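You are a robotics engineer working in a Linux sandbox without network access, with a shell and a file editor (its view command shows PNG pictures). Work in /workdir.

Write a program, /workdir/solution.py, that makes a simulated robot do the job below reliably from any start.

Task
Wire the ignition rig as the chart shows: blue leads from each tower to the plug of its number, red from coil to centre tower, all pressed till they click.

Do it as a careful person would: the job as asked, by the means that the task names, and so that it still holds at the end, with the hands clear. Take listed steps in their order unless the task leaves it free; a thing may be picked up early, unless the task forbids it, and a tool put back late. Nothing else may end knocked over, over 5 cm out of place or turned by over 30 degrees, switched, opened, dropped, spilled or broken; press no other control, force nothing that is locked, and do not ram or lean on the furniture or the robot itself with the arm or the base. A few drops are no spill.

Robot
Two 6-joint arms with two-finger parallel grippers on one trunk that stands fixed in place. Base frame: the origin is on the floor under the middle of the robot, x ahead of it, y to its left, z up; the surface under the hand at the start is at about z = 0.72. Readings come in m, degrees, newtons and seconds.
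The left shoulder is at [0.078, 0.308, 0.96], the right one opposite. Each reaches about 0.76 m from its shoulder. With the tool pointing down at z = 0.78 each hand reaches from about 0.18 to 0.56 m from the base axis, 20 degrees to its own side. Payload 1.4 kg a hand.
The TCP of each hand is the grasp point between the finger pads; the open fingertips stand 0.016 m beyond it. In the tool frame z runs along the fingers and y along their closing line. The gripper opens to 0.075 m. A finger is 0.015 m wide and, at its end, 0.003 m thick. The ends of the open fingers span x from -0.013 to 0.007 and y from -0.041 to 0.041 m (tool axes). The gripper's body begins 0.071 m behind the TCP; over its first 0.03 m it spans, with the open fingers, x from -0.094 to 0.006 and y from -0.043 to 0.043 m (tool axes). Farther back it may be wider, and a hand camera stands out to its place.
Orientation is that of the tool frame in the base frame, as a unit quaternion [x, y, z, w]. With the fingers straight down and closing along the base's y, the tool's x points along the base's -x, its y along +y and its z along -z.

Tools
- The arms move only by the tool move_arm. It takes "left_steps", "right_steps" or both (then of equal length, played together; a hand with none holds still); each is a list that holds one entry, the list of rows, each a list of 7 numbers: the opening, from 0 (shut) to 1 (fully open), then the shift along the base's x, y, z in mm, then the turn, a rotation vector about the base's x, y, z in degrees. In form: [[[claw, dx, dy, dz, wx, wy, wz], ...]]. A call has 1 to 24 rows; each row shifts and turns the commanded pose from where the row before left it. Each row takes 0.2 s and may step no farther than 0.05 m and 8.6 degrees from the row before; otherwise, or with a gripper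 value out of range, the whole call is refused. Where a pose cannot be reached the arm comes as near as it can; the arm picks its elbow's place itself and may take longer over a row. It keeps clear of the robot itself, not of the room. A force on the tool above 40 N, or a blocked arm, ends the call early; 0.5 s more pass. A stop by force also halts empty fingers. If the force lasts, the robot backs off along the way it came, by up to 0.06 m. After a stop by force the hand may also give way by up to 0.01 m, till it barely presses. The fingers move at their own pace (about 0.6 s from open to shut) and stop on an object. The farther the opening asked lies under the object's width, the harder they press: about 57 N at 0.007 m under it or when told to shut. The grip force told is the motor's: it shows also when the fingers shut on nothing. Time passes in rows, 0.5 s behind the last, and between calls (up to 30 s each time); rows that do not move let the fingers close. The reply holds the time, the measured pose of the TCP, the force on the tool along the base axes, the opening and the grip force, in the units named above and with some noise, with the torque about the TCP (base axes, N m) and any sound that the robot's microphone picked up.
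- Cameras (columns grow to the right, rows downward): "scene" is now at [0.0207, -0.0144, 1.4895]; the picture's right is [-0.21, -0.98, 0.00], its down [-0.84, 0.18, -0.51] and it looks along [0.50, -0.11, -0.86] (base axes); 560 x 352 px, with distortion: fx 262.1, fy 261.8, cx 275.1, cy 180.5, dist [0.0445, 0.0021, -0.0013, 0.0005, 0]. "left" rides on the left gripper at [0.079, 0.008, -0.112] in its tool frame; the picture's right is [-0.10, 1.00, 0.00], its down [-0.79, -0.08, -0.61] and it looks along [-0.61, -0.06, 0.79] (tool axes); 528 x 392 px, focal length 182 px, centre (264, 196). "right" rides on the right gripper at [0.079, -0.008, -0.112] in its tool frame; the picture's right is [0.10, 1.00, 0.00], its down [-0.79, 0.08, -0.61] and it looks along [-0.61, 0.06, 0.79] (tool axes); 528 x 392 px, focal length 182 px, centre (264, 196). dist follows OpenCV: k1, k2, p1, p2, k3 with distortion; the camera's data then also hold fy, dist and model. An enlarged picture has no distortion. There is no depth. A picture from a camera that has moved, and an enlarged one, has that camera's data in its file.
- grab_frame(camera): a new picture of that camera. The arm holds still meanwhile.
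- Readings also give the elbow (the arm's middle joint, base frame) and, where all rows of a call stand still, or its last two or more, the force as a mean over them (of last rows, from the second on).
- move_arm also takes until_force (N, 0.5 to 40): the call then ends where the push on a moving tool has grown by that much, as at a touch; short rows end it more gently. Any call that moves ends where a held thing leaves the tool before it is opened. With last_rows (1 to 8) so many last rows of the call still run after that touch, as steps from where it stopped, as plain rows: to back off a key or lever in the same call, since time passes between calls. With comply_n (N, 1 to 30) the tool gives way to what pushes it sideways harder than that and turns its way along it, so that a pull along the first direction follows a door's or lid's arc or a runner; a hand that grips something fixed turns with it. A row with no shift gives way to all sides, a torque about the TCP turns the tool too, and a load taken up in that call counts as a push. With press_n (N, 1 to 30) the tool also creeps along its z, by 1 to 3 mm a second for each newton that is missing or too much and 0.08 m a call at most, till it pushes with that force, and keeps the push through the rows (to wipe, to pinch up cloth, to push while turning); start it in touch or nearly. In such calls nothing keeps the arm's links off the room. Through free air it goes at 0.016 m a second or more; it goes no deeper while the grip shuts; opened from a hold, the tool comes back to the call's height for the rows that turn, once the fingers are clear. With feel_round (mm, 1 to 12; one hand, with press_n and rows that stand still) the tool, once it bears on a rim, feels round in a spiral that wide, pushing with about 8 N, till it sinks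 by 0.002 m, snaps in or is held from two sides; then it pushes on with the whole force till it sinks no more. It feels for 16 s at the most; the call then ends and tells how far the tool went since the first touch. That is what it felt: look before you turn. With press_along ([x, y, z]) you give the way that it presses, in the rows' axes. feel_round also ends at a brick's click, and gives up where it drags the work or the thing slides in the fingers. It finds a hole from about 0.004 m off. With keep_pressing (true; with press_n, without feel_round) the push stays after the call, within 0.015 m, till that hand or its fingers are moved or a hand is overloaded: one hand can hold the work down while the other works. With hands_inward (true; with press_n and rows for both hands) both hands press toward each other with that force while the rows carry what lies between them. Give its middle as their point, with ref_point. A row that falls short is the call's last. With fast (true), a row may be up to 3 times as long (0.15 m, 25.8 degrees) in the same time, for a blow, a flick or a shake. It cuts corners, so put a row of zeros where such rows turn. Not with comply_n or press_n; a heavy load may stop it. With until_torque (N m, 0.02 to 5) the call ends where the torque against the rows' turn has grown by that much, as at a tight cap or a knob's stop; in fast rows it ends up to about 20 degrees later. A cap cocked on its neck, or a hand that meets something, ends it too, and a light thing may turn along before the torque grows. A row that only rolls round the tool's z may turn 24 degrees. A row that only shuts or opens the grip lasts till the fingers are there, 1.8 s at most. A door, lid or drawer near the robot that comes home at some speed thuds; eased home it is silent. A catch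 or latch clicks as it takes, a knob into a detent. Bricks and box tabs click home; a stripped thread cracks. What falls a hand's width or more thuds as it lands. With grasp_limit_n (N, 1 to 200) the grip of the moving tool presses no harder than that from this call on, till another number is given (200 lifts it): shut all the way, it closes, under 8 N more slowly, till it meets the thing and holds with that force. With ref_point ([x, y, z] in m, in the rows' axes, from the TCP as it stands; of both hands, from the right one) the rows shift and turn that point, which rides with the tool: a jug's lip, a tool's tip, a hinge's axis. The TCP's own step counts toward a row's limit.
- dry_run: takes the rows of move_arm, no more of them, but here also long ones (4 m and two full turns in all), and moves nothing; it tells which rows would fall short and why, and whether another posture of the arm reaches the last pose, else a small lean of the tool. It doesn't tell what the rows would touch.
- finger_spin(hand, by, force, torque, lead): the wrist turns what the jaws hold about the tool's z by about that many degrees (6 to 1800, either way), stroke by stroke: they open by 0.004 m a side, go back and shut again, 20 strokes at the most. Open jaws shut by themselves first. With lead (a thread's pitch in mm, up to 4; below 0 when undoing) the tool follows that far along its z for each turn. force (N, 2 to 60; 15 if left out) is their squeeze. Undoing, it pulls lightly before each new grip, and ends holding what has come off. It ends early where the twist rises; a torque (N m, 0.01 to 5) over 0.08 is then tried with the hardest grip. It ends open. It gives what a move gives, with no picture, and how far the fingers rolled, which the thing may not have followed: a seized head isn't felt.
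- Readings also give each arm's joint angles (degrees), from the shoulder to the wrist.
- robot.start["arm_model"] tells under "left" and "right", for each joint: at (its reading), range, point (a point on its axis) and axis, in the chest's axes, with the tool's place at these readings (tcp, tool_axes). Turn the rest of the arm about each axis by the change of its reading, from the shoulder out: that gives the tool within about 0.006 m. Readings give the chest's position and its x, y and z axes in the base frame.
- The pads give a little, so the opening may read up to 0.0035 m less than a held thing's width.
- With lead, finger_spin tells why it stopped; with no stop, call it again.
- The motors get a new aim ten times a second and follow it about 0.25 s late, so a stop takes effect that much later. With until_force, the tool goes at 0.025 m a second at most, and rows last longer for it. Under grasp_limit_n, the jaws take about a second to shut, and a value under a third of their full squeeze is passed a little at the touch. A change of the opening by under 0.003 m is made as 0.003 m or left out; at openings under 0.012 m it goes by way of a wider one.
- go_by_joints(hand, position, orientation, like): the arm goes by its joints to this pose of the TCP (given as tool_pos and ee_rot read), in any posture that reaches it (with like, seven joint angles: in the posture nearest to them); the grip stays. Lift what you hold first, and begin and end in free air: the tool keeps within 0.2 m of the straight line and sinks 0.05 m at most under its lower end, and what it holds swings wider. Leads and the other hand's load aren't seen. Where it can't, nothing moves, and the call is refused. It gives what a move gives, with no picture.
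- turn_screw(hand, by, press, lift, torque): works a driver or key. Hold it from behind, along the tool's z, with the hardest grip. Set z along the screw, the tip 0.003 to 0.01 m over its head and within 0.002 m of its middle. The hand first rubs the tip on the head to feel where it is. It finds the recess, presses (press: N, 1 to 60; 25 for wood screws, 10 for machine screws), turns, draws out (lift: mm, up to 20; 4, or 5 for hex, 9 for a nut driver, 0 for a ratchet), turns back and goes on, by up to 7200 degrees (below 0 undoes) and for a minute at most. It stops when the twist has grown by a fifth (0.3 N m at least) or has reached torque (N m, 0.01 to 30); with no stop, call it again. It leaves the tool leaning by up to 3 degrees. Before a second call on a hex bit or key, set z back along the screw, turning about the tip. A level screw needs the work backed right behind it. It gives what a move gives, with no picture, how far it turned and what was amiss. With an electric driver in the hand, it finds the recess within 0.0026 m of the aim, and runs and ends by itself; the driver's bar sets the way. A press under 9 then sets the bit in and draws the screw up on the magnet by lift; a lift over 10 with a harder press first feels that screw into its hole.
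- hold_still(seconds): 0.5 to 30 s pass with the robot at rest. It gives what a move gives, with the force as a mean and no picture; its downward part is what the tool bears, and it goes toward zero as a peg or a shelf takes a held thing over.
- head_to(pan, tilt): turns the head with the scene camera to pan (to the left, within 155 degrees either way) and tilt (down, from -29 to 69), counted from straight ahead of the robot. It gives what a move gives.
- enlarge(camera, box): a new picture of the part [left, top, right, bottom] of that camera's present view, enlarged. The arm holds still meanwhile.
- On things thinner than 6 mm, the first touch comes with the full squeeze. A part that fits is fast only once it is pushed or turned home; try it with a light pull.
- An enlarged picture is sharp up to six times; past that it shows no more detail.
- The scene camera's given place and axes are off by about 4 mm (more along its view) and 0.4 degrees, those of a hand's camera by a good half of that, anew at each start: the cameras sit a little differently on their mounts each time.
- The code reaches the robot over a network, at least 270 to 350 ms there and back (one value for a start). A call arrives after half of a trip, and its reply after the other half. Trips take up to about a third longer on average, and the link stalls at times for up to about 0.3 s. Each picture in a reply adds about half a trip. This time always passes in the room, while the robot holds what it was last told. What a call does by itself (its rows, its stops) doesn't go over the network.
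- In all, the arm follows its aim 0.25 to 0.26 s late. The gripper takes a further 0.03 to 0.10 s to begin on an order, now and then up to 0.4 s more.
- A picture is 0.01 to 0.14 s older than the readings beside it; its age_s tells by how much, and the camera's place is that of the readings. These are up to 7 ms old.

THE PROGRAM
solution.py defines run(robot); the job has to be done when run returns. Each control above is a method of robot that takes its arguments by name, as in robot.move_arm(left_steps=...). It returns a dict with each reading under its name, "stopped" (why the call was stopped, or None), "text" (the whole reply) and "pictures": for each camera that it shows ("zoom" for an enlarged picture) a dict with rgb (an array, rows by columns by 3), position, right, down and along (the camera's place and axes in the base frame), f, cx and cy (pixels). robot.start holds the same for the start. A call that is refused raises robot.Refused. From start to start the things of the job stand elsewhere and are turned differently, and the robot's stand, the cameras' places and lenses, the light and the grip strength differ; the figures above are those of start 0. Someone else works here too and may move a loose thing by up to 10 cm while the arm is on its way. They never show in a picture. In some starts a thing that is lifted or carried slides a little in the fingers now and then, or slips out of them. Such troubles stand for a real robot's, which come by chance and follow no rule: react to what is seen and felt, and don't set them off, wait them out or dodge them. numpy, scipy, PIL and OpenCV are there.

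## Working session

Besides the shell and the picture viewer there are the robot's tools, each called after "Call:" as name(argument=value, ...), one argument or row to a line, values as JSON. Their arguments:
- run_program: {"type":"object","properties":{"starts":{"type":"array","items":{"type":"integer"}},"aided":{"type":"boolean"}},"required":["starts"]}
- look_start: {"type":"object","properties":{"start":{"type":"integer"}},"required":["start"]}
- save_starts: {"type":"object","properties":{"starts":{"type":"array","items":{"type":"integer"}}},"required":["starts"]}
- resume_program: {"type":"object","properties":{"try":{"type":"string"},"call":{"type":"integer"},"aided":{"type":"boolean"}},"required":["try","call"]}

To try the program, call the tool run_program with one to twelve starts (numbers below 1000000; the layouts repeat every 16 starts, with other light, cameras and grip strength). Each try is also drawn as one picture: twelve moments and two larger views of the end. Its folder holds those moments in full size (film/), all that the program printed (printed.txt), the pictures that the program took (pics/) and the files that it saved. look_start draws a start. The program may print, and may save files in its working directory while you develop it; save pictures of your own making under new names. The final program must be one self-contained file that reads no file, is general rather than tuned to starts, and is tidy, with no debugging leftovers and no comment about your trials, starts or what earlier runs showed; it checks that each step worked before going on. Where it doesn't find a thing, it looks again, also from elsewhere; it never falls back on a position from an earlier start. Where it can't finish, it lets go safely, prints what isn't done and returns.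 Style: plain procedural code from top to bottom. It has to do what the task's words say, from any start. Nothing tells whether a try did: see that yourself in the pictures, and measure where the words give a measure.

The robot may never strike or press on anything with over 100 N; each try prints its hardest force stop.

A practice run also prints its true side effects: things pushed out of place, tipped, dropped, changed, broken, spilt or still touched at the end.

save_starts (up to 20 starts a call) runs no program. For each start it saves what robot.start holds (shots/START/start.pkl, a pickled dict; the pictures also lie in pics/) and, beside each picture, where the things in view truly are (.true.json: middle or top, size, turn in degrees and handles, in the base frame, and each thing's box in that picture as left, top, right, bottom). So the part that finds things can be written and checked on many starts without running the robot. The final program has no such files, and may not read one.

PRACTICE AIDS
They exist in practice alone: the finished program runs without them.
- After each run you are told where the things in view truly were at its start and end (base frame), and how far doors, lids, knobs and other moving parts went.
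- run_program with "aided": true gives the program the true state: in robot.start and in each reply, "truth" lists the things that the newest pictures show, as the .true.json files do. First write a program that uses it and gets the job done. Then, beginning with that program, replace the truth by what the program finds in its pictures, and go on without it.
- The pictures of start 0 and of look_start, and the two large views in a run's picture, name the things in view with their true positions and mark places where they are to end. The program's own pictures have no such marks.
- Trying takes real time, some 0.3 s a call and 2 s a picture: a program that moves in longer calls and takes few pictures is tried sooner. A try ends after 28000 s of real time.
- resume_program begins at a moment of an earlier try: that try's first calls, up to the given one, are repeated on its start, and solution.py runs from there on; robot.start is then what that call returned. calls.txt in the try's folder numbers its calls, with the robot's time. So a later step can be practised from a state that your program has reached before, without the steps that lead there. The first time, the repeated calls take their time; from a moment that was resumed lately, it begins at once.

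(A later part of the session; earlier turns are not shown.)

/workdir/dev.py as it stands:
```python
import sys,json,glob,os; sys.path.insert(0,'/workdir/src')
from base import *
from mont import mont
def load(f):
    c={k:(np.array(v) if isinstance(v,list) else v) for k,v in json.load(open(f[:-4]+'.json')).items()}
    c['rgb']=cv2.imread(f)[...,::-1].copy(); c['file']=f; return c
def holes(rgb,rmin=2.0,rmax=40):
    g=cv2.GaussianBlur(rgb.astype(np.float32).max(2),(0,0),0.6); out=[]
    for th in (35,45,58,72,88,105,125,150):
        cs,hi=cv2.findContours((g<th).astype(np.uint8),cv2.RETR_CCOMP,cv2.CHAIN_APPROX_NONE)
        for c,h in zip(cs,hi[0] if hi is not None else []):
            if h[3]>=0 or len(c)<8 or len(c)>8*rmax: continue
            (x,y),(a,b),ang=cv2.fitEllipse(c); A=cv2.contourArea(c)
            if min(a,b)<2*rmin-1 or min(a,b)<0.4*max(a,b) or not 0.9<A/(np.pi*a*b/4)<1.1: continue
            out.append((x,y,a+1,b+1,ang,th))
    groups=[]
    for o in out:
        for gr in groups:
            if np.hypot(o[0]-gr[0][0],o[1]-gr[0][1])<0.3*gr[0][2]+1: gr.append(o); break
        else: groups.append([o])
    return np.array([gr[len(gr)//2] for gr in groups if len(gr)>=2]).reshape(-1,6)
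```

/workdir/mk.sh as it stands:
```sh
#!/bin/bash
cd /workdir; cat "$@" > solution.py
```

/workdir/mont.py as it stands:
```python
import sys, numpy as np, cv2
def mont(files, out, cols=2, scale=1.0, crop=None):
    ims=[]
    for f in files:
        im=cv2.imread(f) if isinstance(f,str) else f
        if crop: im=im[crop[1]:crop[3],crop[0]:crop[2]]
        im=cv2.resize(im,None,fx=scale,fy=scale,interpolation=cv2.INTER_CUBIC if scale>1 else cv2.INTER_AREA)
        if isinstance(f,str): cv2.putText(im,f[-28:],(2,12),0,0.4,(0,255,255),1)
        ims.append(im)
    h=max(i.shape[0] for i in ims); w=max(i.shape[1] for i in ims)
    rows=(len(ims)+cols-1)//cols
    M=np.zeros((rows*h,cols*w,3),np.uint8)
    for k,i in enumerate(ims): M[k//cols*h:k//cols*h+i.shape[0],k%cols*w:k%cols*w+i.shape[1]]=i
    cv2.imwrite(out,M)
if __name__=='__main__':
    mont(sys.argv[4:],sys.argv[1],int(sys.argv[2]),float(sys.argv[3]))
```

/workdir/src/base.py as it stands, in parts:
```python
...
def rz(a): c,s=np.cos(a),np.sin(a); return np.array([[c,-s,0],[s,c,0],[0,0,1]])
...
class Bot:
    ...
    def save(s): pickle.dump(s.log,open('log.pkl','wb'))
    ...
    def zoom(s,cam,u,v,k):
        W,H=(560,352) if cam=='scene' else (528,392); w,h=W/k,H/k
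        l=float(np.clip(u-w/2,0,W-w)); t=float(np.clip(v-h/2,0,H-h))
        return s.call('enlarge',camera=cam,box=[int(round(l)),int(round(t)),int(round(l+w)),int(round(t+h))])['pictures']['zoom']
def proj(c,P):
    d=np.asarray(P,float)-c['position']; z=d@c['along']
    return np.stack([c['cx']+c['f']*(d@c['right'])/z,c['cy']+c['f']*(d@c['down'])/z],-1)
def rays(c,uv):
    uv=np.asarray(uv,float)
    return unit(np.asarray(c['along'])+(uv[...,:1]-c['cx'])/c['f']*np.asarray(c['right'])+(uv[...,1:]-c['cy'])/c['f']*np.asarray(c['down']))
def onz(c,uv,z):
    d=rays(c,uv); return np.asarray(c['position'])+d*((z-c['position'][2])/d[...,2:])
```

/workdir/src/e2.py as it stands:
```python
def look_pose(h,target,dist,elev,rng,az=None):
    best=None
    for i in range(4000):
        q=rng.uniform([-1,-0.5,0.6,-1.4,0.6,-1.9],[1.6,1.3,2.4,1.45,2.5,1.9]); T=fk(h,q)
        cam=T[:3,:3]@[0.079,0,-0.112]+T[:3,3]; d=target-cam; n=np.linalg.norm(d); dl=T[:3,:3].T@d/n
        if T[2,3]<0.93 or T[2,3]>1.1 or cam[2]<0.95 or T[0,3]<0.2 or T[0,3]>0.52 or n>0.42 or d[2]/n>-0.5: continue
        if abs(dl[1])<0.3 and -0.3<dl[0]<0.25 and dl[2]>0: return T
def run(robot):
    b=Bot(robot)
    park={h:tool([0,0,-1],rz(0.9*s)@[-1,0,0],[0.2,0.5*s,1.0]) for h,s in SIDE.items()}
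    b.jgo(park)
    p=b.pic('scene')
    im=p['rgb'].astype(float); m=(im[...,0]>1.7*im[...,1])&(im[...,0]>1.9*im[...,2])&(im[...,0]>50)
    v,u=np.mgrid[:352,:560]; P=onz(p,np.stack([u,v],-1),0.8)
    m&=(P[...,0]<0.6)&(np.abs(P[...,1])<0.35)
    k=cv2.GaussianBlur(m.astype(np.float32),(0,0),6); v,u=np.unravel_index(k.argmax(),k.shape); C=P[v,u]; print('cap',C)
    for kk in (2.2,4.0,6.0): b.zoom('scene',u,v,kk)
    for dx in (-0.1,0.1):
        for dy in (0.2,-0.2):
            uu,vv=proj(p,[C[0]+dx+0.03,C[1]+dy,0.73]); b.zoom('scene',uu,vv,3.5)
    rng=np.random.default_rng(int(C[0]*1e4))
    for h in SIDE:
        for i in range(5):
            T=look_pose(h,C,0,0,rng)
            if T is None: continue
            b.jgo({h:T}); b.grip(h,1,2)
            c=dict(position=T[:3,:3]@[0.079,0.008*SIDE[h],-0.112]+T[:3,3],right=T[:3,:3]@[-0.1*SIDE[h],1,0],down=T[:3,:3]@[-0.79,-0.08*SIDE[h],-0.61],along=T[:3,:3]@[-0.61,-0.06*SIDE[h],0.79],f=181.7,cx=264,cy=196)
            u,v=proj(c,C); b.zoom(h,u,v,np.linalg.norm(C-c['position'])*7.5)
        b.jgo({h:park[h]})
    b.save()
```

View /workdir/v/a.png

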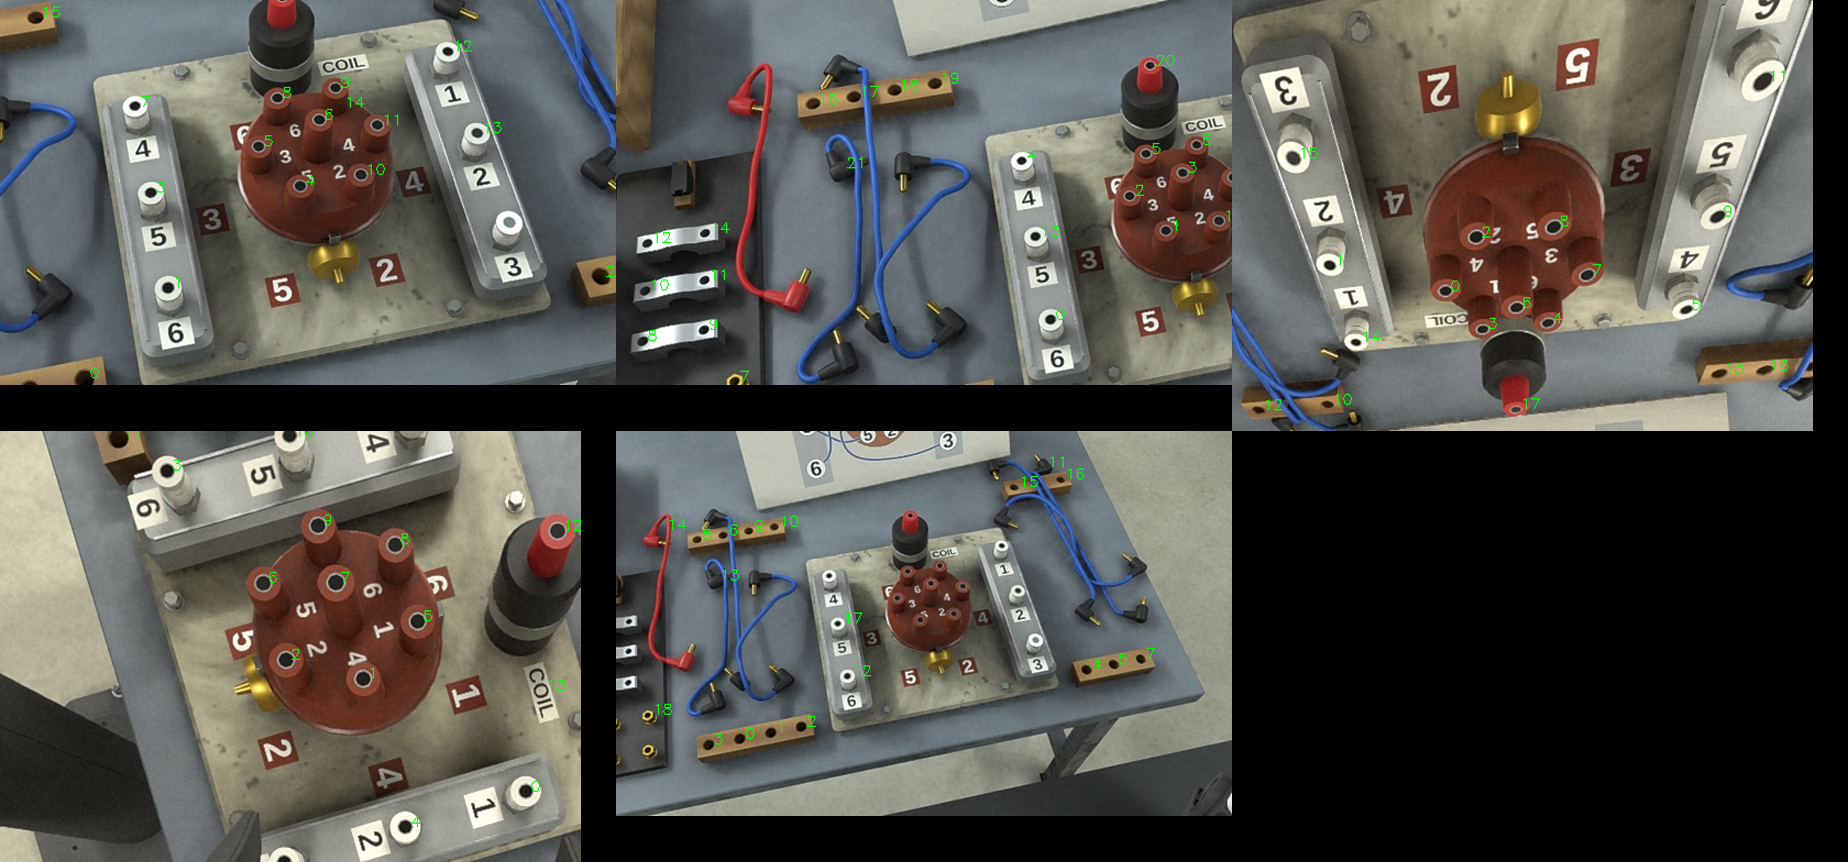

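```bash
cd /workdir; cat > ba0.py <<'E'
from dev import *
from scipy.optimize import least_squares
N='T1 T2 T3 T4 T5 T6 TC P1 P2 P3 P4 P5 P6 CO'.split()
obs={'004':dict(T1=9,T2=10,T3=5,T4=11,T5=4,T6=8,TC=6,P1=12,P2=13,P4=7,P5=3,P6=1),'038':dict(T1=3,T2=2,T3=7,T4=0,T5=8,T6=4,TC=6,P1=14,P2=1,P3=15,P4=5,P5=9,P6=11,CO=17),'045':dict(T1=5,T2=2,T3=9,T4=1,T5=6,T6=8,TC=7,P1=0,P2=4,P6=3,CO=12),'008':dict(T3=2,T5=1,T6=5,T1=6,TC=3,P4=4,P5=13,P6=0,CO=20)}
cams={k:load(f'runs/005_start0/pics/{k}_zoom.png') for k in obs}; H={k:holes(c['rgb']) for k,c in cams.items()}
def moved(c,x):
    R=Rot.from_rotvec(x[3:]).as_matrix(); d=dict(c); d['position']=c['position']+x[:3]
    for a in ('right','down','along'): d[a]=R@c[a]
    return d
def res(x):
    P=x[:42].reshape(14,3); r=[]
    for k,e in (('004',np.zeros(6)),('008',np.zeros(6)),('038',x[42:48]),('045',x[48:54])):
        c=moved(cams[k],e)
        for n,i in obs[k].items(): r+=list((proj(c,P[N.index(n)])-H[k][i,:2])/0.3)
        r+=list(e[:3]/0.008)+list(e[3:]/0.05)
    r+=list((P[9,2:]-P[8,2:])/0.001)
    return np.array(r)
s=least_squares(res,np.r_[np.tile([0.42,-0.12,0.82],14),np.zeros(12)]); P=s.x[:42].reshape(14,3)
print(np.abs(s.fun).max(),s.x[42:])
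o=P[:6].mean(0); d=P[10]+P[7]-P[12]-P[9]; yaw=np.arctan2(d[1],d[0]); print(o,np.degrees(yaw))
L=(P-[o[0],o[1],0])@rz(yaw)
for n,p in zip(N,L): print(n,p)
np.save('rig0.npy',L)
E
python3 ba0.py
sed -i 's/np.stack(\[u,v\],-1),0.8)/np.stack([u,v],-1),0.81)/; s/for kk in (2.2,4.0,6.0)/C[0]+=0.025; C[2]=0.82; u,v=proj(p,C)\n    for kk in (2.2,3.5)/; s/np.linalg.norm(C-c\[.position.\])\*7.5/np.linalg.norm(C-c["position"])*7.0/; s/if T\[2,3\]<0.93 or T\[2,3\]>1.1 or cam\[2\]<0.95/if T[2,3]<0.94 or T[2,3]>1.1 or cam[2]<1.0/' src/e2.py; ./mk.sh src/base.py src/e2.py
```

```text
1.101860911085267 [ 0.0008 -0.0056 -0.0031 -0.0424 -0.0014  0.0268 -0.0044  0.0088 -0.006  -0.0302  0.0036  0.0308]
[ 0.4207 -0.1345  0.8293] -0.21524689453744447
T1 [ 0.036  -0.0208  0.8292]
T2 [-0.0359 -0.0207  0.8292]
T3 [-0.0001  0.0415  0.8294]
T4 [ 0.0001 -0.0415  0.8292]
T5 [-0.036   0.0208  0.8294]
T6 [0.036  0.0207 0.8293]
TC [ 0.0001 -0.      0.8489]
P1 [ 0.0741 -0.1186  0.7937]
P2 [ 0.0001 -0.1186  0.7935]
P3 [-0.0739 -0.1186  0.7935]
P4 [0.0743 0.1185 0.7935]
P5 [0.     0.1186 0.7938]
P6 [-0.0743  0.1185  0.7943]
CO [0.1167 0.     0.8369]
```

Call:
run_program(
  starts=[1,2,3,5,7,8,9,10,11,12,14,15],
)

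```text
start 1: the program ran to its end; ended at 68 s after 41 calls; force stops 0; side effects: none; picture: runs/006_start1/film.png
truly, at the start (base frame, m): blue ignition lead middle [0.426, 0.066, 0.738]; black boot middle [0.273, 0.055, 0.746], turned -90.0 degrees; black boot middle [0.579, 0.055, 0.746], turned 90.0 degrees; blue ignition lead middle [0.515, 0.145, 0.74]; black boot middle [0.364, 0.112, 0.728], turned -160.0 degrees; black boot middle [0.633, 0.112, 0.728], turned 65.0 degrees; blue ignition lead middle [0.483, 0.061, 0.731]; black boot middle [0.387, 0.044, 0.729], turned -121.0 degrees; black boot middle [0.53, 0.014, 0.73], turned 45.0 degrees; blue ignition lead middle [0.496, -0.284, 0.725]; black boot middle [0.353, -0.352, 0.728], turned 9.0 degrees; black boot middle [0.601, -0.253, 0.728], turned -84.0 degrees; blue ignition lead middle [0.427, -0.456, 0.734]; black boot middle [0.309, -0.43, 0.728], turned -61.0 degrees; blue ignition lead middle [0.395, -0.35, 0.729]; black boot middle [0.253, -0.434, 0.728], turned -49.0 degrees
truly, at the end (base frame, m): blue ignition lead middle [0.426, 0.066, 0.738]; black boot middle [0.273, 0.055, 0.746], turned -90.0 degrees; black boot middle [0.579, 0.055, 0.746], turned 90.0 degrees; blue ignition lead middle [0.515, 0.145, 0.74]; black boot middle [0.364, 0.112, 0.728], turned -160.0 degrees; black boot middle [0.633, 0.112, 0.728], turned 65.0 degrees; blue ignition lead middle [0.483, 0.061, 0.731]; black boot middle [0.387, 0.044, 0.729], turned -121.0 degrees; black boot middle [0.53, 0.014, 0.73], turned 45.0 degrees; blue ignition lead middle [0.496, -0.284, 0.725]; black boot middle [0.353, -0.352, 0.728], turned 9.0 degrees; black boot middle [0.601, -0.253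, 0.728], turned -84.0 degrees; blue ignition lead middle [0.427, -0.456, 0.734]; black boot middle [0.309, -0.43, 0.728], turned -61.0 degrees; black boot middle [0.503, -0.376, 0.727], turned -62.0 degrees; blue ignition lead middle [0.395, -0.35, 0.729]
cap [ 0.3405 -0.1127  0.81  ]

start 2: the program ran to its end; ended at 84 s after 44 calls; force stops 0; side effects: none; picture: runs/006_start2/film.png
truly, at the start (base frame, m): blue ignition lead middle [0.44, 0.124, 0.744]; black boot middle [0.4, 0.114, 0.728], turned -177.0 degrees; black boot middle [0.554, 0.135, 0.728], turned -127.0 degrees; blue ignition lead middle [0.586, 0.158, 0.744]; black boot middle [0.423, 0.156, 0.74], turned -79.0 degrees; black boot middle [0.714, 0.188, 0.729], turned 78.0 degrees; blue ignition lead middle [0.505, 0.244, 0.726]; black boot middle [0.399, 0.197, 0.728], turned 132.0 degrees; black boot middle [0.65, 0.249, 0.728], turned -87.0 degrees; blue ignition lead middle [0.497, -0.323, 0.74]; black boot middle [0.402, -0.3, 0.728], turned 23.0 degrees; blue ignition lead middle [0.399, -0.328, 0.74]; black boot middle [0.342, -0.38, 0.728], turned 135.0 degrees; black boot middle [0.536, -0.32, 0.728], turned 149.0 degrees; blue ignition lead middle [0.391, -0.339, 0.727]; black boot middle [0.273, -0.384, 0.738], turned 112.0 degrees
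truly, at the end (base frame, m): blue ignition lead middle [0.44, 0.124, 0.744]; black boot middle [0.4, 0.114, 0.728], turned -177.0 degrees; black boot middle [0.554, 0.135, 0.728], turned -127.0 degrees; blue ignition lead middle [0.586, 0.158, 0.744]; black boot middle [0.423, 0.156, 0.74], turned -79.0 degrees; black boot middle [0.714, 0.188, 0.729], turned 78.0 degrees; blue ignition lead middle [0.505, 0.244, 0.726]; black boot middle [0.399, 0.197, 0.728], turned 132.0 degrees; black boot middle [0.65, 0.249, 0.728], turned -87.0 degrees; blue ignition lead middle [0.497, -0.323, 0.74]; black boot middle [0.402, -0.3, 0.728], turned 23.0 degrees; black boot middle [0.553, -0.288, 0.727], turned -62.0 degrees; blue ignition lead middle [0.399, -0.328, 0.74]; black boot middle [0.342, -0.38, 0.728], turned 135.0 degrees; black boot middle [0.536, -0.32, 0.728], turned 149.0 degrees; blue ignition lead middle [0.391, -0.339, 0.727]
cap [ 0.3883 -0.0799  0.81  ]

start 3: the program ran to its end; ended at 62 s after 40 calls; force stops 0; side effects: none; picture: runs/006_start3/film.png
truly, at the start (base frame, m): blue ignition lead middle [0.494, 0.113, 0.735]; black boot middle [0.358, 0.077, 0.728], turned -146.0 degrees; black boot middle [0.63, 0.076, 0.74], turned 24.0 degrees; blue ignition lead middle [0.407, 0.159, 0.735]; black boot middle [0.32, 0.146, 0.728], turned 58.0 degrees; black boot middle [0.507, 0.142, 0.728], turned 76.0 degrees; blue ignition lead middle [0.624, 0.065, 0.733]; black boot middle [0.586, -0.01, 0.727], turned 163.0 degrees; black boot middle [0.687, 0.193, 0.728], turned -89.0 degrees; blue ignition lead middle [0.452, -0.287, 0.727]; black boot middle [0.374, -0.286, 0.74], turned 90.0 degrees; black boot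 middle [0.546, -0.244, 0.729], turned -26.0 degrees; blue ignition lead middle [0.375, -0.345, 0.742]; black boot middle [0.312, -0.446, 0.729], turned 169.0 degrees; black boot middle [0.5, -0.321, 0.728], turned 164.0 degrees; blue ignition lead middle [0.302, -0.437, 0.733]
truly, at the end (base frame, m): blue ignition lead middle [0.494, 0.113, 0.735]; black boot middle [0.358, 0.077, 0.728], turned -146.0 degrees; black boot middle [0.63, 0.076, 0.74], turned 24.0 degrees; blue ignition lead middle [0.407, 0.159, 0.735]; black boot middle [0.32, 0.146, 0.728], turned 58.0 degrees; black boot middle [0.507, 0.142, 0.728], turned 76.0 degrees; blue ignition lead middle [0.624, 0.065, 0.733]; black boot middle [0.586, -0.01, 0.727], turned 163.0 degrees; black boot middle [0.687, 0.193, 0.728], turned -89.0 degrees; blue ignition lead middle [0.452, -0.287, 0.727]; black boot middle [0.374, -0.286, 0.74], turned 90.0 degrees; black boot middle [0.546, -0.244, 0.729], turned -26.0 degrees; blue ignition lead middle [0.375, -0.345, 0.742]; black boot middle [0.312, -0.446, 0.729], turned 169.0 degrees; black boot middle [0.5, -0.321, 0.728], turned 164.0 degrees; blue ignition lead middle [0.302, -0.437, 0.733]
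cap [ 0.3234 -0.1064  0.81  ]

start 5: the program ran to its end; ended at 78 s after 42 calls; force stops 0; side effects: none; picture: runs/006_start5/film.png
truly, at the start (base frame, m): blue ignition lead middle [0.487, 0.116, 0.731]; black boot middle [0.4, 0.11, 0.731], turned -59.0 degrees; black boot middle [0.563, 0.138, 0.727], turned -66.0 degrees; blue ignition lead middle [0.442, 0.215, 0.738]; black boot middle [0.399, 0.155, 0.728], turned 167.0 degrees; black boot middle [0.55, 0.188, 0.728], turned 103.0 degrees; blue ignition lead middle [0.552, 0.24, 0.724]; black boot middle [0.384, 0.237, 0.728], turned -38.0 degrees; black boot middle [0.686, 0.276, 0.727], turned -101.0 degrees; blue ignition lead middle [0.601, -0.274, 0.725]; black boot middle [0.592, -0.146, 0.728], turned -18.0 degrees; black boot middle [0.612, -0.396, 0.728], turned 173.0 degrees; blue ignition lead middle [0.485, -0.301, 0.731]; black boot middle [0.39, -0.261, 0.73], turned 135.0 degrees; black boot middle [0.632, -0.307, 0.746], turned 92.0 degrees; blue ignition lead middle [0.454, -0.296, 0.731]
truly, at the end (base frame, m): blue ignition lead middle [0.487, 0.116, 0.731]; black boot middle [0.4, 0.11, 0.731], turned -59.0 degrees; black boot middle [0.563, 0.138, 0.727], turned -66.0 degrees; blue ignition lead middle [0.442, 0.215, 0.738]; black boot middle [0.399, 0.155, 0.728], turned 167.0 degrees; black boot middle [0.55, 0.188, 0.728], turned 103.0 degrees; blue ignition lead middle [0.552, 0.24, 0.724]; black boot middle [0.384, 0.237, 0.728], turned -38.0 degrees; black boot middle [0.686, 0.276, 0.727], turned -101.0 degrees; blue ignition lead middle [0.601, -0.274, 0.725]; black boot middle [0.592, -0.146, 0.728], turned -18.0 degrees; black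 boot middle [0.612, -0.396, 0.728], turned 173.0 degrees; blue ignition lead middle [0.485, -0.301, 0.731]; black boot middle [0.39, -0.261, 0.73], turned 135.0 degrees; black boot middle [0.632, -0.307, 0.746], turned 92.0 degrees; blue ignition lead middle [0.454, -0.296, 0.731]
cap [ 0.3987 -0.0606  0.81  ]

start 7: the program ran to its end; ended at 73 s after 41 calls; force stops 0; side effects: none; picture: runs/006_start7/film.png
truly, at the start (base frame, m): blue ignition lead middle [0.576, 0.05, 0.737]; black boot middle [0.46, 0.062, 0.728], turned 83.0 degrees; black boot middle [0.615, 0.093, 0.727], turned -31.0 degrees; blue ignition lead middle [0.625, 0.091, 0.736]; black boot middle [0.462, 0.102, 0.728], turned -63.0 degrees; black boot middle [0.736, 0.104, 0.73], turned 161.0 degrees; blue ignition lead middle [0.614, 0.15, 0.744]; black boot middle [0.453, 0.158, 0.74], turned -82.0 degrees; black boot middle [0.724, 0.173, 0.73], turned 100.0 degrees; blue ignition lead middle [0.56, -0.311, 0.725]; black boot middle [0.441, -0.352, 0.728], turned 100.0 degrees; black boot middle [0.702, -0.269, 0.728], turned -129.0 degrees; blue ignition lead middle [0.441, -0.382, 0.748]; black boot middle [0.293, -0.322, 0.72], turned 121.0 degrees; black boot middle [0.549, -0.442, 0.737], turned 114.0 degrees; blue ignition lead middle [0.616, -0.386, 0.736]
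truly, at the end (base frame, m): blue ignition lead middle [0.576, 0.05, 0.737]; black boot middle [0.46, 0.062, 0.728], turned 83.0 degrees; black boot middle [0.615, 0.093, 0.727], turned -31.0 degrees; blue ignition lead middle [0.625, 0.091, 0.736]; black boot middle [0.462, 0.102, 0.728], turned -63.0 degrees; black boot middle [0.736, 0.104, 0.73], turned 161.0 degrees; blue ignition lead middle [0.614, 0.15, 0.744]; black boot middle [0.453, 0.158, 0.74], turned -82.0 degrees; black boot middle [0.724, 0.173, 0.73], turned 100.0 degrees; blue ignition lead middle [0.56, -0.311, 0.725]; black boot middle [0.441, -0.352, 0.728], turned 100.0 degrees; black boot middle [0.702, -0.269, 0.728], turned -129.0 degrees; blue ignition lead middle [0.441, -0.382, 0.748]; black boot middle [0.293, -0.322, 0.72], turned 121.0 degrees; black boot middle [0.549, -0.442, 0.737], turned 114.0 degrees; blue ignition lead middle [0.616, -0.386, 0.736]
cap [ 0.4555 -0.1295  0.81  ]

start 8: the program ran to its end; ended at 64 s after 41 calls; force stops 0; side effects: none; picture: runs/006_start8/film.png
truly, at the start (base frame, m): blue ignition lead middle [0.477, 0.15, 0.736]; black boot middle [0.399, 0.115, 0.728], turned 168.0 degrees; black boot middle [0.557, 0.152, 0.728], turned 57.0 degrees; blue ignition lead middle [0.573, 0.189, 0.736]; black boot middle [0.413, 0.162, 0.728], turned 11.0 degrees; black boot middle [0.686, 0.164, 0.728], turned -145.0 degrees; blue ignition lead middle [0.535, 0.196, 0.738]; black boot middle [0.396, 0.157, 0.736], turned 4.0 degrees; black boot middle [0.663, 0.24, 0.73], turned 116.0 degrees; blue ignition lead middle [0.541, -0.295, 0.75]; black boot middle [0.454, -0.351, 0.728], turned -16.0 degrees; black boot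 middle [0.556, -0.273, 0.727], turned 12.0 degrees; blue ignition lead middle [0.554, -0.308, 0.736]; black boot middle [0.439, -0.302, 0.731], turned 114.0 degrees; black boot middle [0.695, -0.321, 0.735], turned 38.0 degrees; blue ignition lead middle [0.495, -0.38, 0.723]
truly, at the end (base frame, m): blue ignition lead middle [0.477, 0.15, 0.736]; black boot middle [0.399, 0.115, 0.728], turned 168.0 degrees; black boot middle [0.557, 0.152, 0.728], turned 57.0 degrees; blue ignition lead middle [0.573, 0.189, 0.736]; black boot middle [0.413, 0.162, 0.728], turned 11.0 degrees; black boot middle [0.686, 0.164, 0.728], turned -145.0 degrees; blue ignition lead middle [0.535, 0.196, 0.738]; black boot middle [0.396, 0.157, 0.736], turned 4.0 degrees; black boot middle [0.663, 0.24, 0.73], turned 116.0 degrees; blue ignition lead middle [0.541, -0.295, 0.75]; black boot middle [0.454, -0.351, 0.728], turned -16.0 degrees; black boot middle [0.556, -0.273, 0.727], turned 12.0 degrees; blue ignition lead middle [0.554, -0.308, 0.736]; black boot middle [0.439, -0.302, 0.731], turned 114.0 degrees; black boot middle [0.695, -0.321, 0.735], turned 38.0 degrees; blue ignition lead middle [0.495, -0.38, 0.723]
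cap [ 0.4062 -0.0756  0.81  ]

start 9: the program ran to its end; ended at 74 s after 41 calls; force stops 0; side effects: none; picture: runs/006_start9/film.png
truly, at the start (base frame, m): blue ignition lead middle [0.554, 0.066, 0.746]; black boot middle [0.548, 0.212, 0.736], turned -166.0 degrees; black boot middle [0.587, 0.04, 0.733], turned -79.0 degrees; blue ignition lead middle [0.574, 0.177, 0.733]; black boot middle [0.414, 0.201, 0.727], turned -69.0 degrees; black boot middle [0.689, 0.203, 0.728], turned 109.0 degrees; blue ignition lead middle [0.488, 0.25, 0.727]; black boot middle [0.383, 0.286, 0.728], turned 121.0 degrees; black boot middle [0.561, 0.276, 0.728], turned 44.0 degrees; blue ignition lead middle [0.509, -0.249, 0.754]; black boot middle [0.398, -0.249, 0.728], turned 51.0 degrees; blue ignition lead middle [0.469, -0.254, 0.735]; black boot middle [0.388, -0.293, 0.728], turned 133.0 degrees; black boot middle [0.595, -0.194, 0.728], turned 153.0 degrees; blue ignition lead middle [0.591, -0.265, 0.736]; black boot middle [0.459, -0.263, 0.728], turned 37.0 degrees
truly, at the end (base frame, m): blue ignition lead middle [0.554, 0.066, 0.746]; black boot middle [0.548, 0.212, 0.736], turned -166.0 degrees; black boot middle [0.587, 0.04, 0.733], turned -79.0 degrees; blue ignition lead middle [0.574, 0.177, 0.733]; black boot middle [0.414, 0.201, 0.727], turned -69.0 degrees; black boot middle [0.689, 0.203, 0.728], turned 109.0 degrees; blue ignition lead middle [0.488, 0.25, 0.727]; black boot middle [0.383, 0.286, 0.728], turned 121.0 degrees; black boot middle [0.561, 0.276, 0.728], turned 44.0 degrees; blue ignition lead middle [0.509, -0.249, 0.754]; black boot middle [0.398, -0.249, 0.728], turned 51.0 degrees;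 black boot middle [0.553, -0.234, 0.728], turned -123.0 degrees; blue ignition lead middle [0.469, -0.254, 0.735]; black boot middle [0.388, -0.293, 0.728], turned 133.0 degrees; black boot middle [0.595, -0.194, 0.728], turned 153.0 degrees; blue ignition lead middle [0.591, -0.265, 0.736]
cap [ 0.4008 -0.0268  0.81  ]

start 10: the program ran to its end; ended at 63 s after 40 calls; force stops 0; side effects: none; picture: runs/006_start10/film.png
truly, at the start (base frame, m): blue ignition lead middle [0.32, -0.003, 0.752]; black boot middle [0.249, -0.127, 0.735], turned -156.0 degrees; black boot middle [0.381, 0.104, 0.728], turned -37.0 degrees; blue ignition lead middle [0.505, 0.118, 0.738]; black boot middle [0.358, 0.11, 0.728], turned -155.0 degrees; black boot middle [0.629, 0.096, 0.728], turned -149.0 degrees; blue ignition lead middle [0.457, -0.029, 0.754]; black boot middle [0.37, 0.051, 0.735], turned -142.0 degrees; black boot middle [0.566, -0.105, 0.728], turned -133.0 degrees; blue ignition lead middle [0.535, -0.311, 0.741]; black boot middle [0.493, -0.417, 0.728], turned 149.0 degrees; black boot middle [0.586, -0.18, 0.729], turned 103.0 degrees; blue ignition lead middle [0.492, -0.342, 0.743]; black boot middle [0.373, -0.406, 0.736], turned -104.0 degrees; black boot middle [0.606, -0.252, 0.728], turned -106.0 degrees; blue ignition lead middle [0.499, -0.355, 0.743]
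truly, at the end (base frame, m): blue ignition lead middle [0.32, -0.003, 0.752]; black boot middle [0.249, -0.127, 0.735], turned -156.0 degrees; black boot middle [0.381, 0.104, 0.728], turned -37.0 degrees; blue ignition lead middle [0.505, 0.118, 0.738]; black boot middle [0.358, 0.11, 0.728], turned -155.0 degrees; black boot middle [0.629, 0.096, 0.728], turned -149.0 degrees; blue ignition lead middle [0.457, -0.029, 0.754]; black boot middle [0.37, 0.051, 0.735], turned -142.0 degrees; black boot middle [0.566, -0.105, 0.728], turned -133.0 degrees; blue ignition lead middle [0.535, -0.311, 0.741]; black boot middle [0.493, -0.417, 0.728], turned 149.0 degrees; black boot middle [0.586, -0.18, 0.729], turned 103.0 degrees; blue ignition lead middle [0.492, -0.342, 0.743]; black boot middle [0.373, -0.406, 0.736], turned -104.0 degrees; black boot middle [0.606, -0.252, 0.728], turned -106.0 degrees; blue ignition lead middle [0.499, -0.355, 0.743]
cap [ 0.342  -0.1246  0.81  ]

start 11: the program ran to its end; ended at 67 s after 40 calls; force stops 0; side effects: none; picture: runs/006_start11/film.png
truly, at the start (base frame, m): blue ignition lead middle [0.692, -0.141, 0.726]; black boot middle [0.672, -0.261, 0.733], turned 16.0 degrees; black boot middle [0.615, -0.067, 0.729], turned -163.0 degrees; blue ignition lead middle [0.467, 0.172, 0.733]; black boot middle [0.375, 0.209, 0.729], turned -105.0 degrees; black boot middle [0.559, 0.173, 0.728], turned -99.0 degrees; blue ignition lead middle [0.589, 0.181, 0.743]; black boot middle [0.427, 0.164, 0.74], turned -75.0 degrees; black boot middle [0.711, 0.223, 0.729], turned 86.0 degrees; blue ignition lead middle [0.439, -0.334, 0.747]; black boot middle [0.43, -0.34, 0.727], turned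 -177.0 degrees; black boot middle [0.546, -0.292, 0.728], turned -117.0 degrees; blue ignition lead middle [0.305, -0.222, 0.755]; black boot middle [0.287, -0.236, 0.728], turned 67.0 degrees; black boot middle [0.393, -0.249, 0.738], turned 126.0 degrees; blue ignition lead middle [0.55, -0.382, 0.725]
truly, at the end (base frame, m): blue ignition lead middle [0.692, -0.141, 0.726]; black boot middle [0.672, -0.261, 0.733], turned 16.0 degrees; black boot middle [0.615, -0.067, 0.729], turned -163.0 degrees; blue ignition lead middle [0.467, 0.172, 0.733]; black boot middle [0.375, 0.209, 0.729], turned -105.0 degrees; black boot middle [0.559, 0.173, 0.728], turned -99.0 degrees; blue ignition lead middle [0.589, 0.181, 0.743]; black boot middle [0.427, 0.164, 0.74], turned -75.0 degrees; black boot middle [0.711, 0.223, 0.729], turned 86.0 degrees; blue ignition lead middle [0.439, -0.334, 0.747]; black boot middle [0.43, -0.34, 0.727], turned -177.0 degrees; black boot middle [0.546, -0.292, 0.728], turned -117.0 degrees; blue ignition lead middle [0.305, -0.222, 0.755]; black boot middle [0.287, -0.236, 0.728], turned 67.0 degrees; black boot middle [0.393, -0.249, 0.738], turned 126.0 degrees; blue ignition lead middle [0.55, -0.382, 0.725]
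cap [ 0.406  -0.0632  0.81  ]

start 12: the program ran to its end; ended at 69 s after 42 calls; force stops 0; side effects: none; picture: runs/006_start12/film.png
truly, at the start (base frame, m): blue ignition lead middle [0.437, -0.049, 0.736]; black boot middle [0.279, -0.036, 0.731], turned 101.0 degrees; black boot middle [0.6, -0.038, 0.73], turned 83.0 degrees; blue ignition lead middle [0.569, -0.081, 0.765]; black boot middle [0.579, 0.042, 0.736], turned -14.0 degrees; black boot middle [0.634, -0.125, 0.728], turned -9.0 degrees; blue ignition lead middle [0.571, 0.231, 0.728]; black boot middle [0.413, 0.2, 0.728], turned 12.0 degrees; black boot middle [0.686, 0.204, 0.728], turned 66.0 degrees; blue ignition lead middle [0.499, -0.3, 0.749]; black boot middle [0.451, -0.252, 0.73], turned -89.0 degrees; black boot middle [0.49, -0.395, 0.729], turned -91.0 degrees; blue ignition lead middle [0.554, -0.342, 0.734]; black boot middle [0.438, -0.404, 0.729], turned -124.0 degrees; black boot middle [0.688, -0.376, 0.729], turned -14.0 degrees; blue ignition lead middle [0.555, -0.379, 0.73]
truly, at the end (base frame, m): blue ignition lead middle [0.437, -0.049, 0.736]; black boot middle [0.279, -0.036, 0.731], turned 101.0 degrees; black boot middle [0.6, -0.038, 0.73], turned 83.0 degrees; blue ignition lead middle [0.569, -0.081, 0.765]; black boot middle [0.579, 0.042, 0.736], turned -14.0 degrees; black boot middle [0.634, -0.125, 0.728], turned -9.0 degrees; blue ignition lead middle [0.571, 0.231, 0.728]; black boot middle [0.413, 0.2, 0.728], turned 12.0 degrees; black boot middle [0.686, 0.204, 0.728], turned 66.0 degrees; blue ignition lead middle [0.499, -0.3, 0.749]; black boot middle [0.451, -0.252, 0.73], turned -89.0 degrees; black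 boot middle [0.49, -0.395, 0.729], turned -91.0 degrees; blue ignition lead middle [0.554, -0.342, 0.734]; black boot middle [0.438, -0.404, 0.729], turned -124.0 degrees; black boot middle [0.688, -0.376, 0.729], turned -14.0 degrees; blue ignition lead middle [0.555, -0.379, 0.73]
cap [ 0.4182 -0.074   0.81  ]

start 14: the program ran to its end; ended at 64 s after 40 calls; force stops 0; side effects: none; picture: runs/006_start14/film.png
truly, at the start (base frame, m): blue ignition lead middle [0.46, 0.132, 0.726]; black boot middle [0.364, 0.116, 0.728], turned 126.0 degrees; black boot middle [0.514, 0.146, 0.728], turned -14.0 degrees; blue ignition lead middle [0.505, 0.169, 0.74]; black boot middle [0.459, 0.083, 0.734], turned 168.0 degrees; black boot middle [0.562, 0.099, 0.745], turned 41.0 degrees; blue ignition lead middle [0.593, 0.04, 0.731]; black boot middle [0.548, 0.044, 0.729], turned -109.0 degrees; black boot middle [0.578, -0.05, 0.728], turned 131.0 degrees; blue ignition lead middle [0.386, -0.396, 0.724]; black boot middle [0.52, -0.406, 0.728], turned -131.0 degrees; black boot middle [0.297, -0.342, 0.741], turned 34.0 degrees; blue ignition lead middle [0.567, -0.273, 0.749]; black boot middle [0.495, -0.25, 0.73], turned -91.0 degrees; black boot middle [0.657, -0.393, 0.729], turned -53.0 degrees; blue ignition lead middle [0.506, -0.285, 0.737]
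truly, at the end (base frame, m): blue ignition lead middle [0.46, 0.132, 0.726]; black boot middle [0.364, 0.116, 0.728], turned 126.0 degrees; black boot middle [0.514, 0.146, 0.728], turned -14.0 degrees; blue ignition lead middle [0.505, 0.169, 0.74]; black boot middle [0.459, 0.083, 0.734], turned 168.0 degrees; black boot middle [0.562, 0.099, 0.745], turned 41.0 degrees; blue ignition lead middle [0.593, 0.04, 0.731]; black boot middle [0.548, 0.044, 0.729], turned -109.0 degrees; black boot middle [0.578, -0.05, 0.728], turned 131.0 degrees; blue ignition lead middle [0.386, -0.396, 0.724]; black boot middle [0.52, -0.406, 0.728], turned -131.0 degrees; black boot middle [0.297, -0.342, 0.741], turned 34.0 degrees; blue ignition lead middle [0.567, -0.273, 0.749]; black boot middle [0.495, -0.25, 0.73], turned -91.0 degrees; black boot middle [0.657, -0.393, 0.729], turned -53.0 degrees; blue ignition lead middle [0.506, -0.285, 0.737]
cap [ 0.346  -0.0638  0.81  ]

start 15: the program ran to its end; ended at 71 s after 42 calls; force stops 0; side effects: none; picture: runs/006_start15/film.png
truly, at the start (base frame, m): blue ignition lead middle [0.517, 0.076, 0.746]; black boot middle [0.405, 0.088, 0.729], turned 171.0 degrees; black boot middle [0.583, 0.037, 0.73], turned 34.0 degrees; blue ignition lead middle [0.663, 0.126, 0.742]; black boot middle [0.513, 0.085, 0.732], turned 105.0 degrees; black boot middle [0.719, 0.183, 0.727], turned -43.0 degrees; blue ignition lead middle [0.535, 0.234, 0.724]; black boot middle [0.404, 0.203, 0.728], turned 90.0 degrees; black boot middle [0.682, 0.204, 0.727], turned 79.0 degrees; blue ignition lead middle [0.299, -0.248, 0.742]; black boot middle [0.294, -0.126, 0.732], turned -157.0 degrees;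 black boot middle [0.356, -0.353, 0.738], turned -160.0 degrees; blue ignition lead middle [0.543, -0.286, 0.735]; black boot middle [0.419, -0.314, 0.728], turned 93.0 degrees; black boot middle [0.665, -0.251, 0.73], turned 74.0 degrees; blue ignition lead middle [0.498, -0.38, 0.73]
truly, at the end (base frame, m): blue ignition lead middle [0.517, 0.076, 0.746]; black boot middle [0.405, 0.088, 0.729], turned 171.0 degrees; black boot middle [0.583, 0.037, 0.73], turned 34.0 degrees; blue ignition lead middle [0.663, 0.126, 0.742]; black boot middle [0.513, 0.085, 0.732], turned 105.0 degrees; black boot middle [0.719, 0.183, 0.727], turned -43.0 degrees; blue ignition lead middle [0.535, 0.234, 0.724]; black boot middle [0.404, 0.203, 0.728], turned 90.0 degrees; black boot middle [0.682, 0.204, 0.727], turned 79.0 degrees; blue ignition lead middle [0.299, -0.248, 0.742]; black boot middle [0.294, -0.126, 0.732], turned -157.0 degrees; black boot middle [0.356, -0.353, 0.738], turned -160.0 degrees; blue ignition lead middle [0.543, -0.286, 0.735]; black boot middle [0.419, -0.314, 0.728], turned 93.0 degrees; black boot middle [0.665, -0.251, 0.73], turned 74.0 degrees; blue ignition lead middle [0.498, -0.38, 0.73]
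cap [ 0.4338 -0.0772  0.81  ]
```

```bash
cd /workdir; cat > ba1.py <<'E'
from dev import *
from scipy.optimize import least_squares
import itertools
L=np.load('rig0.npy')
def moved(c,x):
    R=Rot.from_rotvec(x[3:]).as_matrix(); d=dict(c); d['position']=c['position']+x[:3]
    for a in ('right','down','along'): d[a]=R@c[a]
    return d
def place(L,x): return L@rz(x[2]).T+[x[0],x[1],0]
def match(uv,H,tol):
    D=np.linalg.norm(uv[:,None]-H[None,:,:2],axis=2); j=D.argmin(1); i=np.where(D.min(1)<tol)[0]; return i,j[i]
def findrig(c,H):
    best=(0,None); P=onz(c,H[:,:2],L[0,2])
    for a,b in itertools.permutations(range(len(H)),2):
        for k in (1,2,3):
          for m in range(6):
            n=(m+k)%6; dm=L[n]-L[m]; d=P[b]-P[a]
            if abs(np.linalg.norm(d)-np.linalg.norm(dm))>0.003: continue
            yaw=(np.arctan2(d[1],d[0])-np.arctan2(dm[1],dm[0])+np.pi)%(2*np.pi)-np.pi
            if abs(yaw)>1.2: continue
            x=np.r_[(P[a]-rz(yaw)@L[m])[:2],yaw]; i,j=match(proj(c,place(L,x)),H,c['f']*0.006)
            if len(i)>best[0]: best=(len(i),x)
    return best
def pnp(c,W,H):
    uv=proj(c,W); best=(0,None)
    for a in range(14):
        for h in H:
            if np.linalg.norm(uv[a]-h[:2])>c['f']*0.17: continue
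            r0=rays(c,uv[a]); r1=rays(c,h[:2]); w=np.cross(r1,r0)
            for roll in (-0.06,-0.03,0,0.03,0.06):
                e=np.r_[0,0,0,w+roll*r0]; i,j=match(proj(moved(c,e),W),H,c['f']*0.015)
                if len(i)>best[0]: best=(len(i),e)
    e=best[1]
    if best[0]<5: return None
    for tol in (0.015,0.012,0.005):
        i,j=match(proj(moved(c,e),W),H,c['f']*tol)
        e=least_squares(lambda e:np.r_[((proj(moved(c,e),W[i])-H[j,:2])/0.4).ravel(),e[:3]/0.02,e[3:]/0.1],e,loss='soft_l1').x
    i,j=match(proj(moved(c,e),W),H,1.5)
    return (e,i,H[j]) if len(i)>=8 else None
if __name__=='__main__':
  data={}
  for d in sorted(glob.glob('runs/00[56]_start*'),key=lambda s:int(s.split('start')[1])):
    s=int(d.split('start')[1]); log=pickle.load(open(d+'/log.pkl','rb')); fs=sorted(glob.glob(d+'/pics/*zoom.png'))
    en=[l for l in log if l[1]=='enlarge']; assert len(en)==len(fs)
    c=load(fs[1]); H=holes(c['rgb']); n,x=findrig(c,H)
    i,j=match(proj(c,place(L,x)),H,c['f']*0.006)
    x=least_squares(lambda x:(proj(c,place(L,x)[i])-H[j,:2]).ravel(),x).x
    views=[]
    for f,l in zip(fs,en):
        c=load(f); H=holes(c['rgb']); cam=l[2]['camera']; c.pop('rgb')
        if cam=='scene':
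            i,j=match(proj(c,place(L,x)),H,c['f']*0.003) if len(H) else ([],[])
            if len(i)>5: views.append(dict(cam=cam,c=c,i=i,H=H[j],e=np.zeros(6)))
        else:
            r=pnp(c,place(L,x),H) if len(H) else None
            if r: views.append(dict(cam=cam,c=c,i=r[1],H=r[2],e=r[0],q=np.radians(np.array(l[4][cam+'_joint angles'])[[0,1,3,4,5,6]])))
    print(s,n,x[:2],round(np.degrees(x[2]),1),[v['cam'][0]+str(len(v['i'])) for v in views])
    data[s]=dict(x=x,views=views)
  pickle.dump(data,open('ba1.pkl','wb'))
E
time python3 ba1.py
```

```text
0 12 [ 0.4207 -0.1345] -0.2 ['s12', 's11', 's8', 's10', 's10', 'l12', 'l9', 'r14', 'r9', 'r12', 'r10']
1 14 [ 0.3689 -0.127 ] 0.2 ['s14', 's8', 's10', 's11', 's13', 'l12', 'l10', 'l13', 'l13', 'l10', 'r12', 'r11', 'r10', 'r9', 'r14']
2 14 [ 0.4168 -0.0835] -0.2 ['s11', 's14', 's6', 's10', 's10', 's11', 'l12', 'l12', 'l11', 'r8', 'r11', 'r8', 'r13']
3 12 [ 0.3672 -0.1313] 0.0 ['s10', 's12', 's8', 's9', 's11', 'l8', 'l8', 'l11', 'r13', 'r12', 'r11', 'r10']
4 12 [0.3853 0.1987] 45.3 ['s12', 's11', 's9', 's12', 's10', 'l9', 'l9', 'l12', 'l9', 'r8', 'r10', 'r11', 'r10']
5 14 [ 0.4089 -0.0755] -0.2 ['s9', 's14', 's9', 's10', 's10', 's11', 'l12', 'l11', 'l11', 'l14', 'l9', 'r13', 'r13', 'r8']
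6 14 [ 0.4648 -0.1785] -0.1 ['s14', 's13', 's6', 's10', 's11', 's14', 'r10', 'r11']
7 14 [ 0.4777 -0.1336] -0.1 ['s14', 's7', 's12', 's13', 's13', 'l9', 'l10', 'r12', 'r12', 'r12', 'r10']
8 14 [ 0.4158 -0.0807] -0.2 ['s14', 's10', 's10', 's11', 's12', 'l8', 'l11', 'l12', 'l10', 'r14', 'r11', 'r11', 'r12']
9 14 [ 0.4148 -0.0338] 0.1 ['s14', 's10', 's11', 's12', 's13', 'l10', 'l12', 'r13', 'r11']
10 12 [ 0.3758 -0.138 ] 0.4 ['s7', 's9', 's7', 's7', 's7', 'l9', 'r12', 'r11', 'r11', 'r10']
11 14 [ 0.4278 -0.0816] -0.2 ['s6', 's14', 's6', 's10', 's10', 's11', 'l11', 'r10', 'r9']
12 14 [ 0.4241 -0.0786] -0.1 ['s14', 's10', 's10', 's11', 's14', 'l13', 'r8', 'r11']
13 12 [ 0.4286 -0.1322] -0.1 ['s6', 's12', 's11', 's8', 's10', 's10', 'l12', 'l9', 'l12', 'r12', 'r10', 'r8', 'r10']
14 14 [ 0.3733 -0.0757] -0.1 ['s8', 's14', 's11', 's11', 's13', 'l8', 'l13', 'r8', 'r9', 'r10', 'r11']
15 14 [ 0.4189 -0.0783] -0.1 ['s12', 's14', 's8', 's9', 's8', 's9', 'l13', 'l13', 'l11', 'l12', 'r8', 'r8', 'r12']
real	0m9.773s
user	0m9.858s
sys	0m0.418s
```

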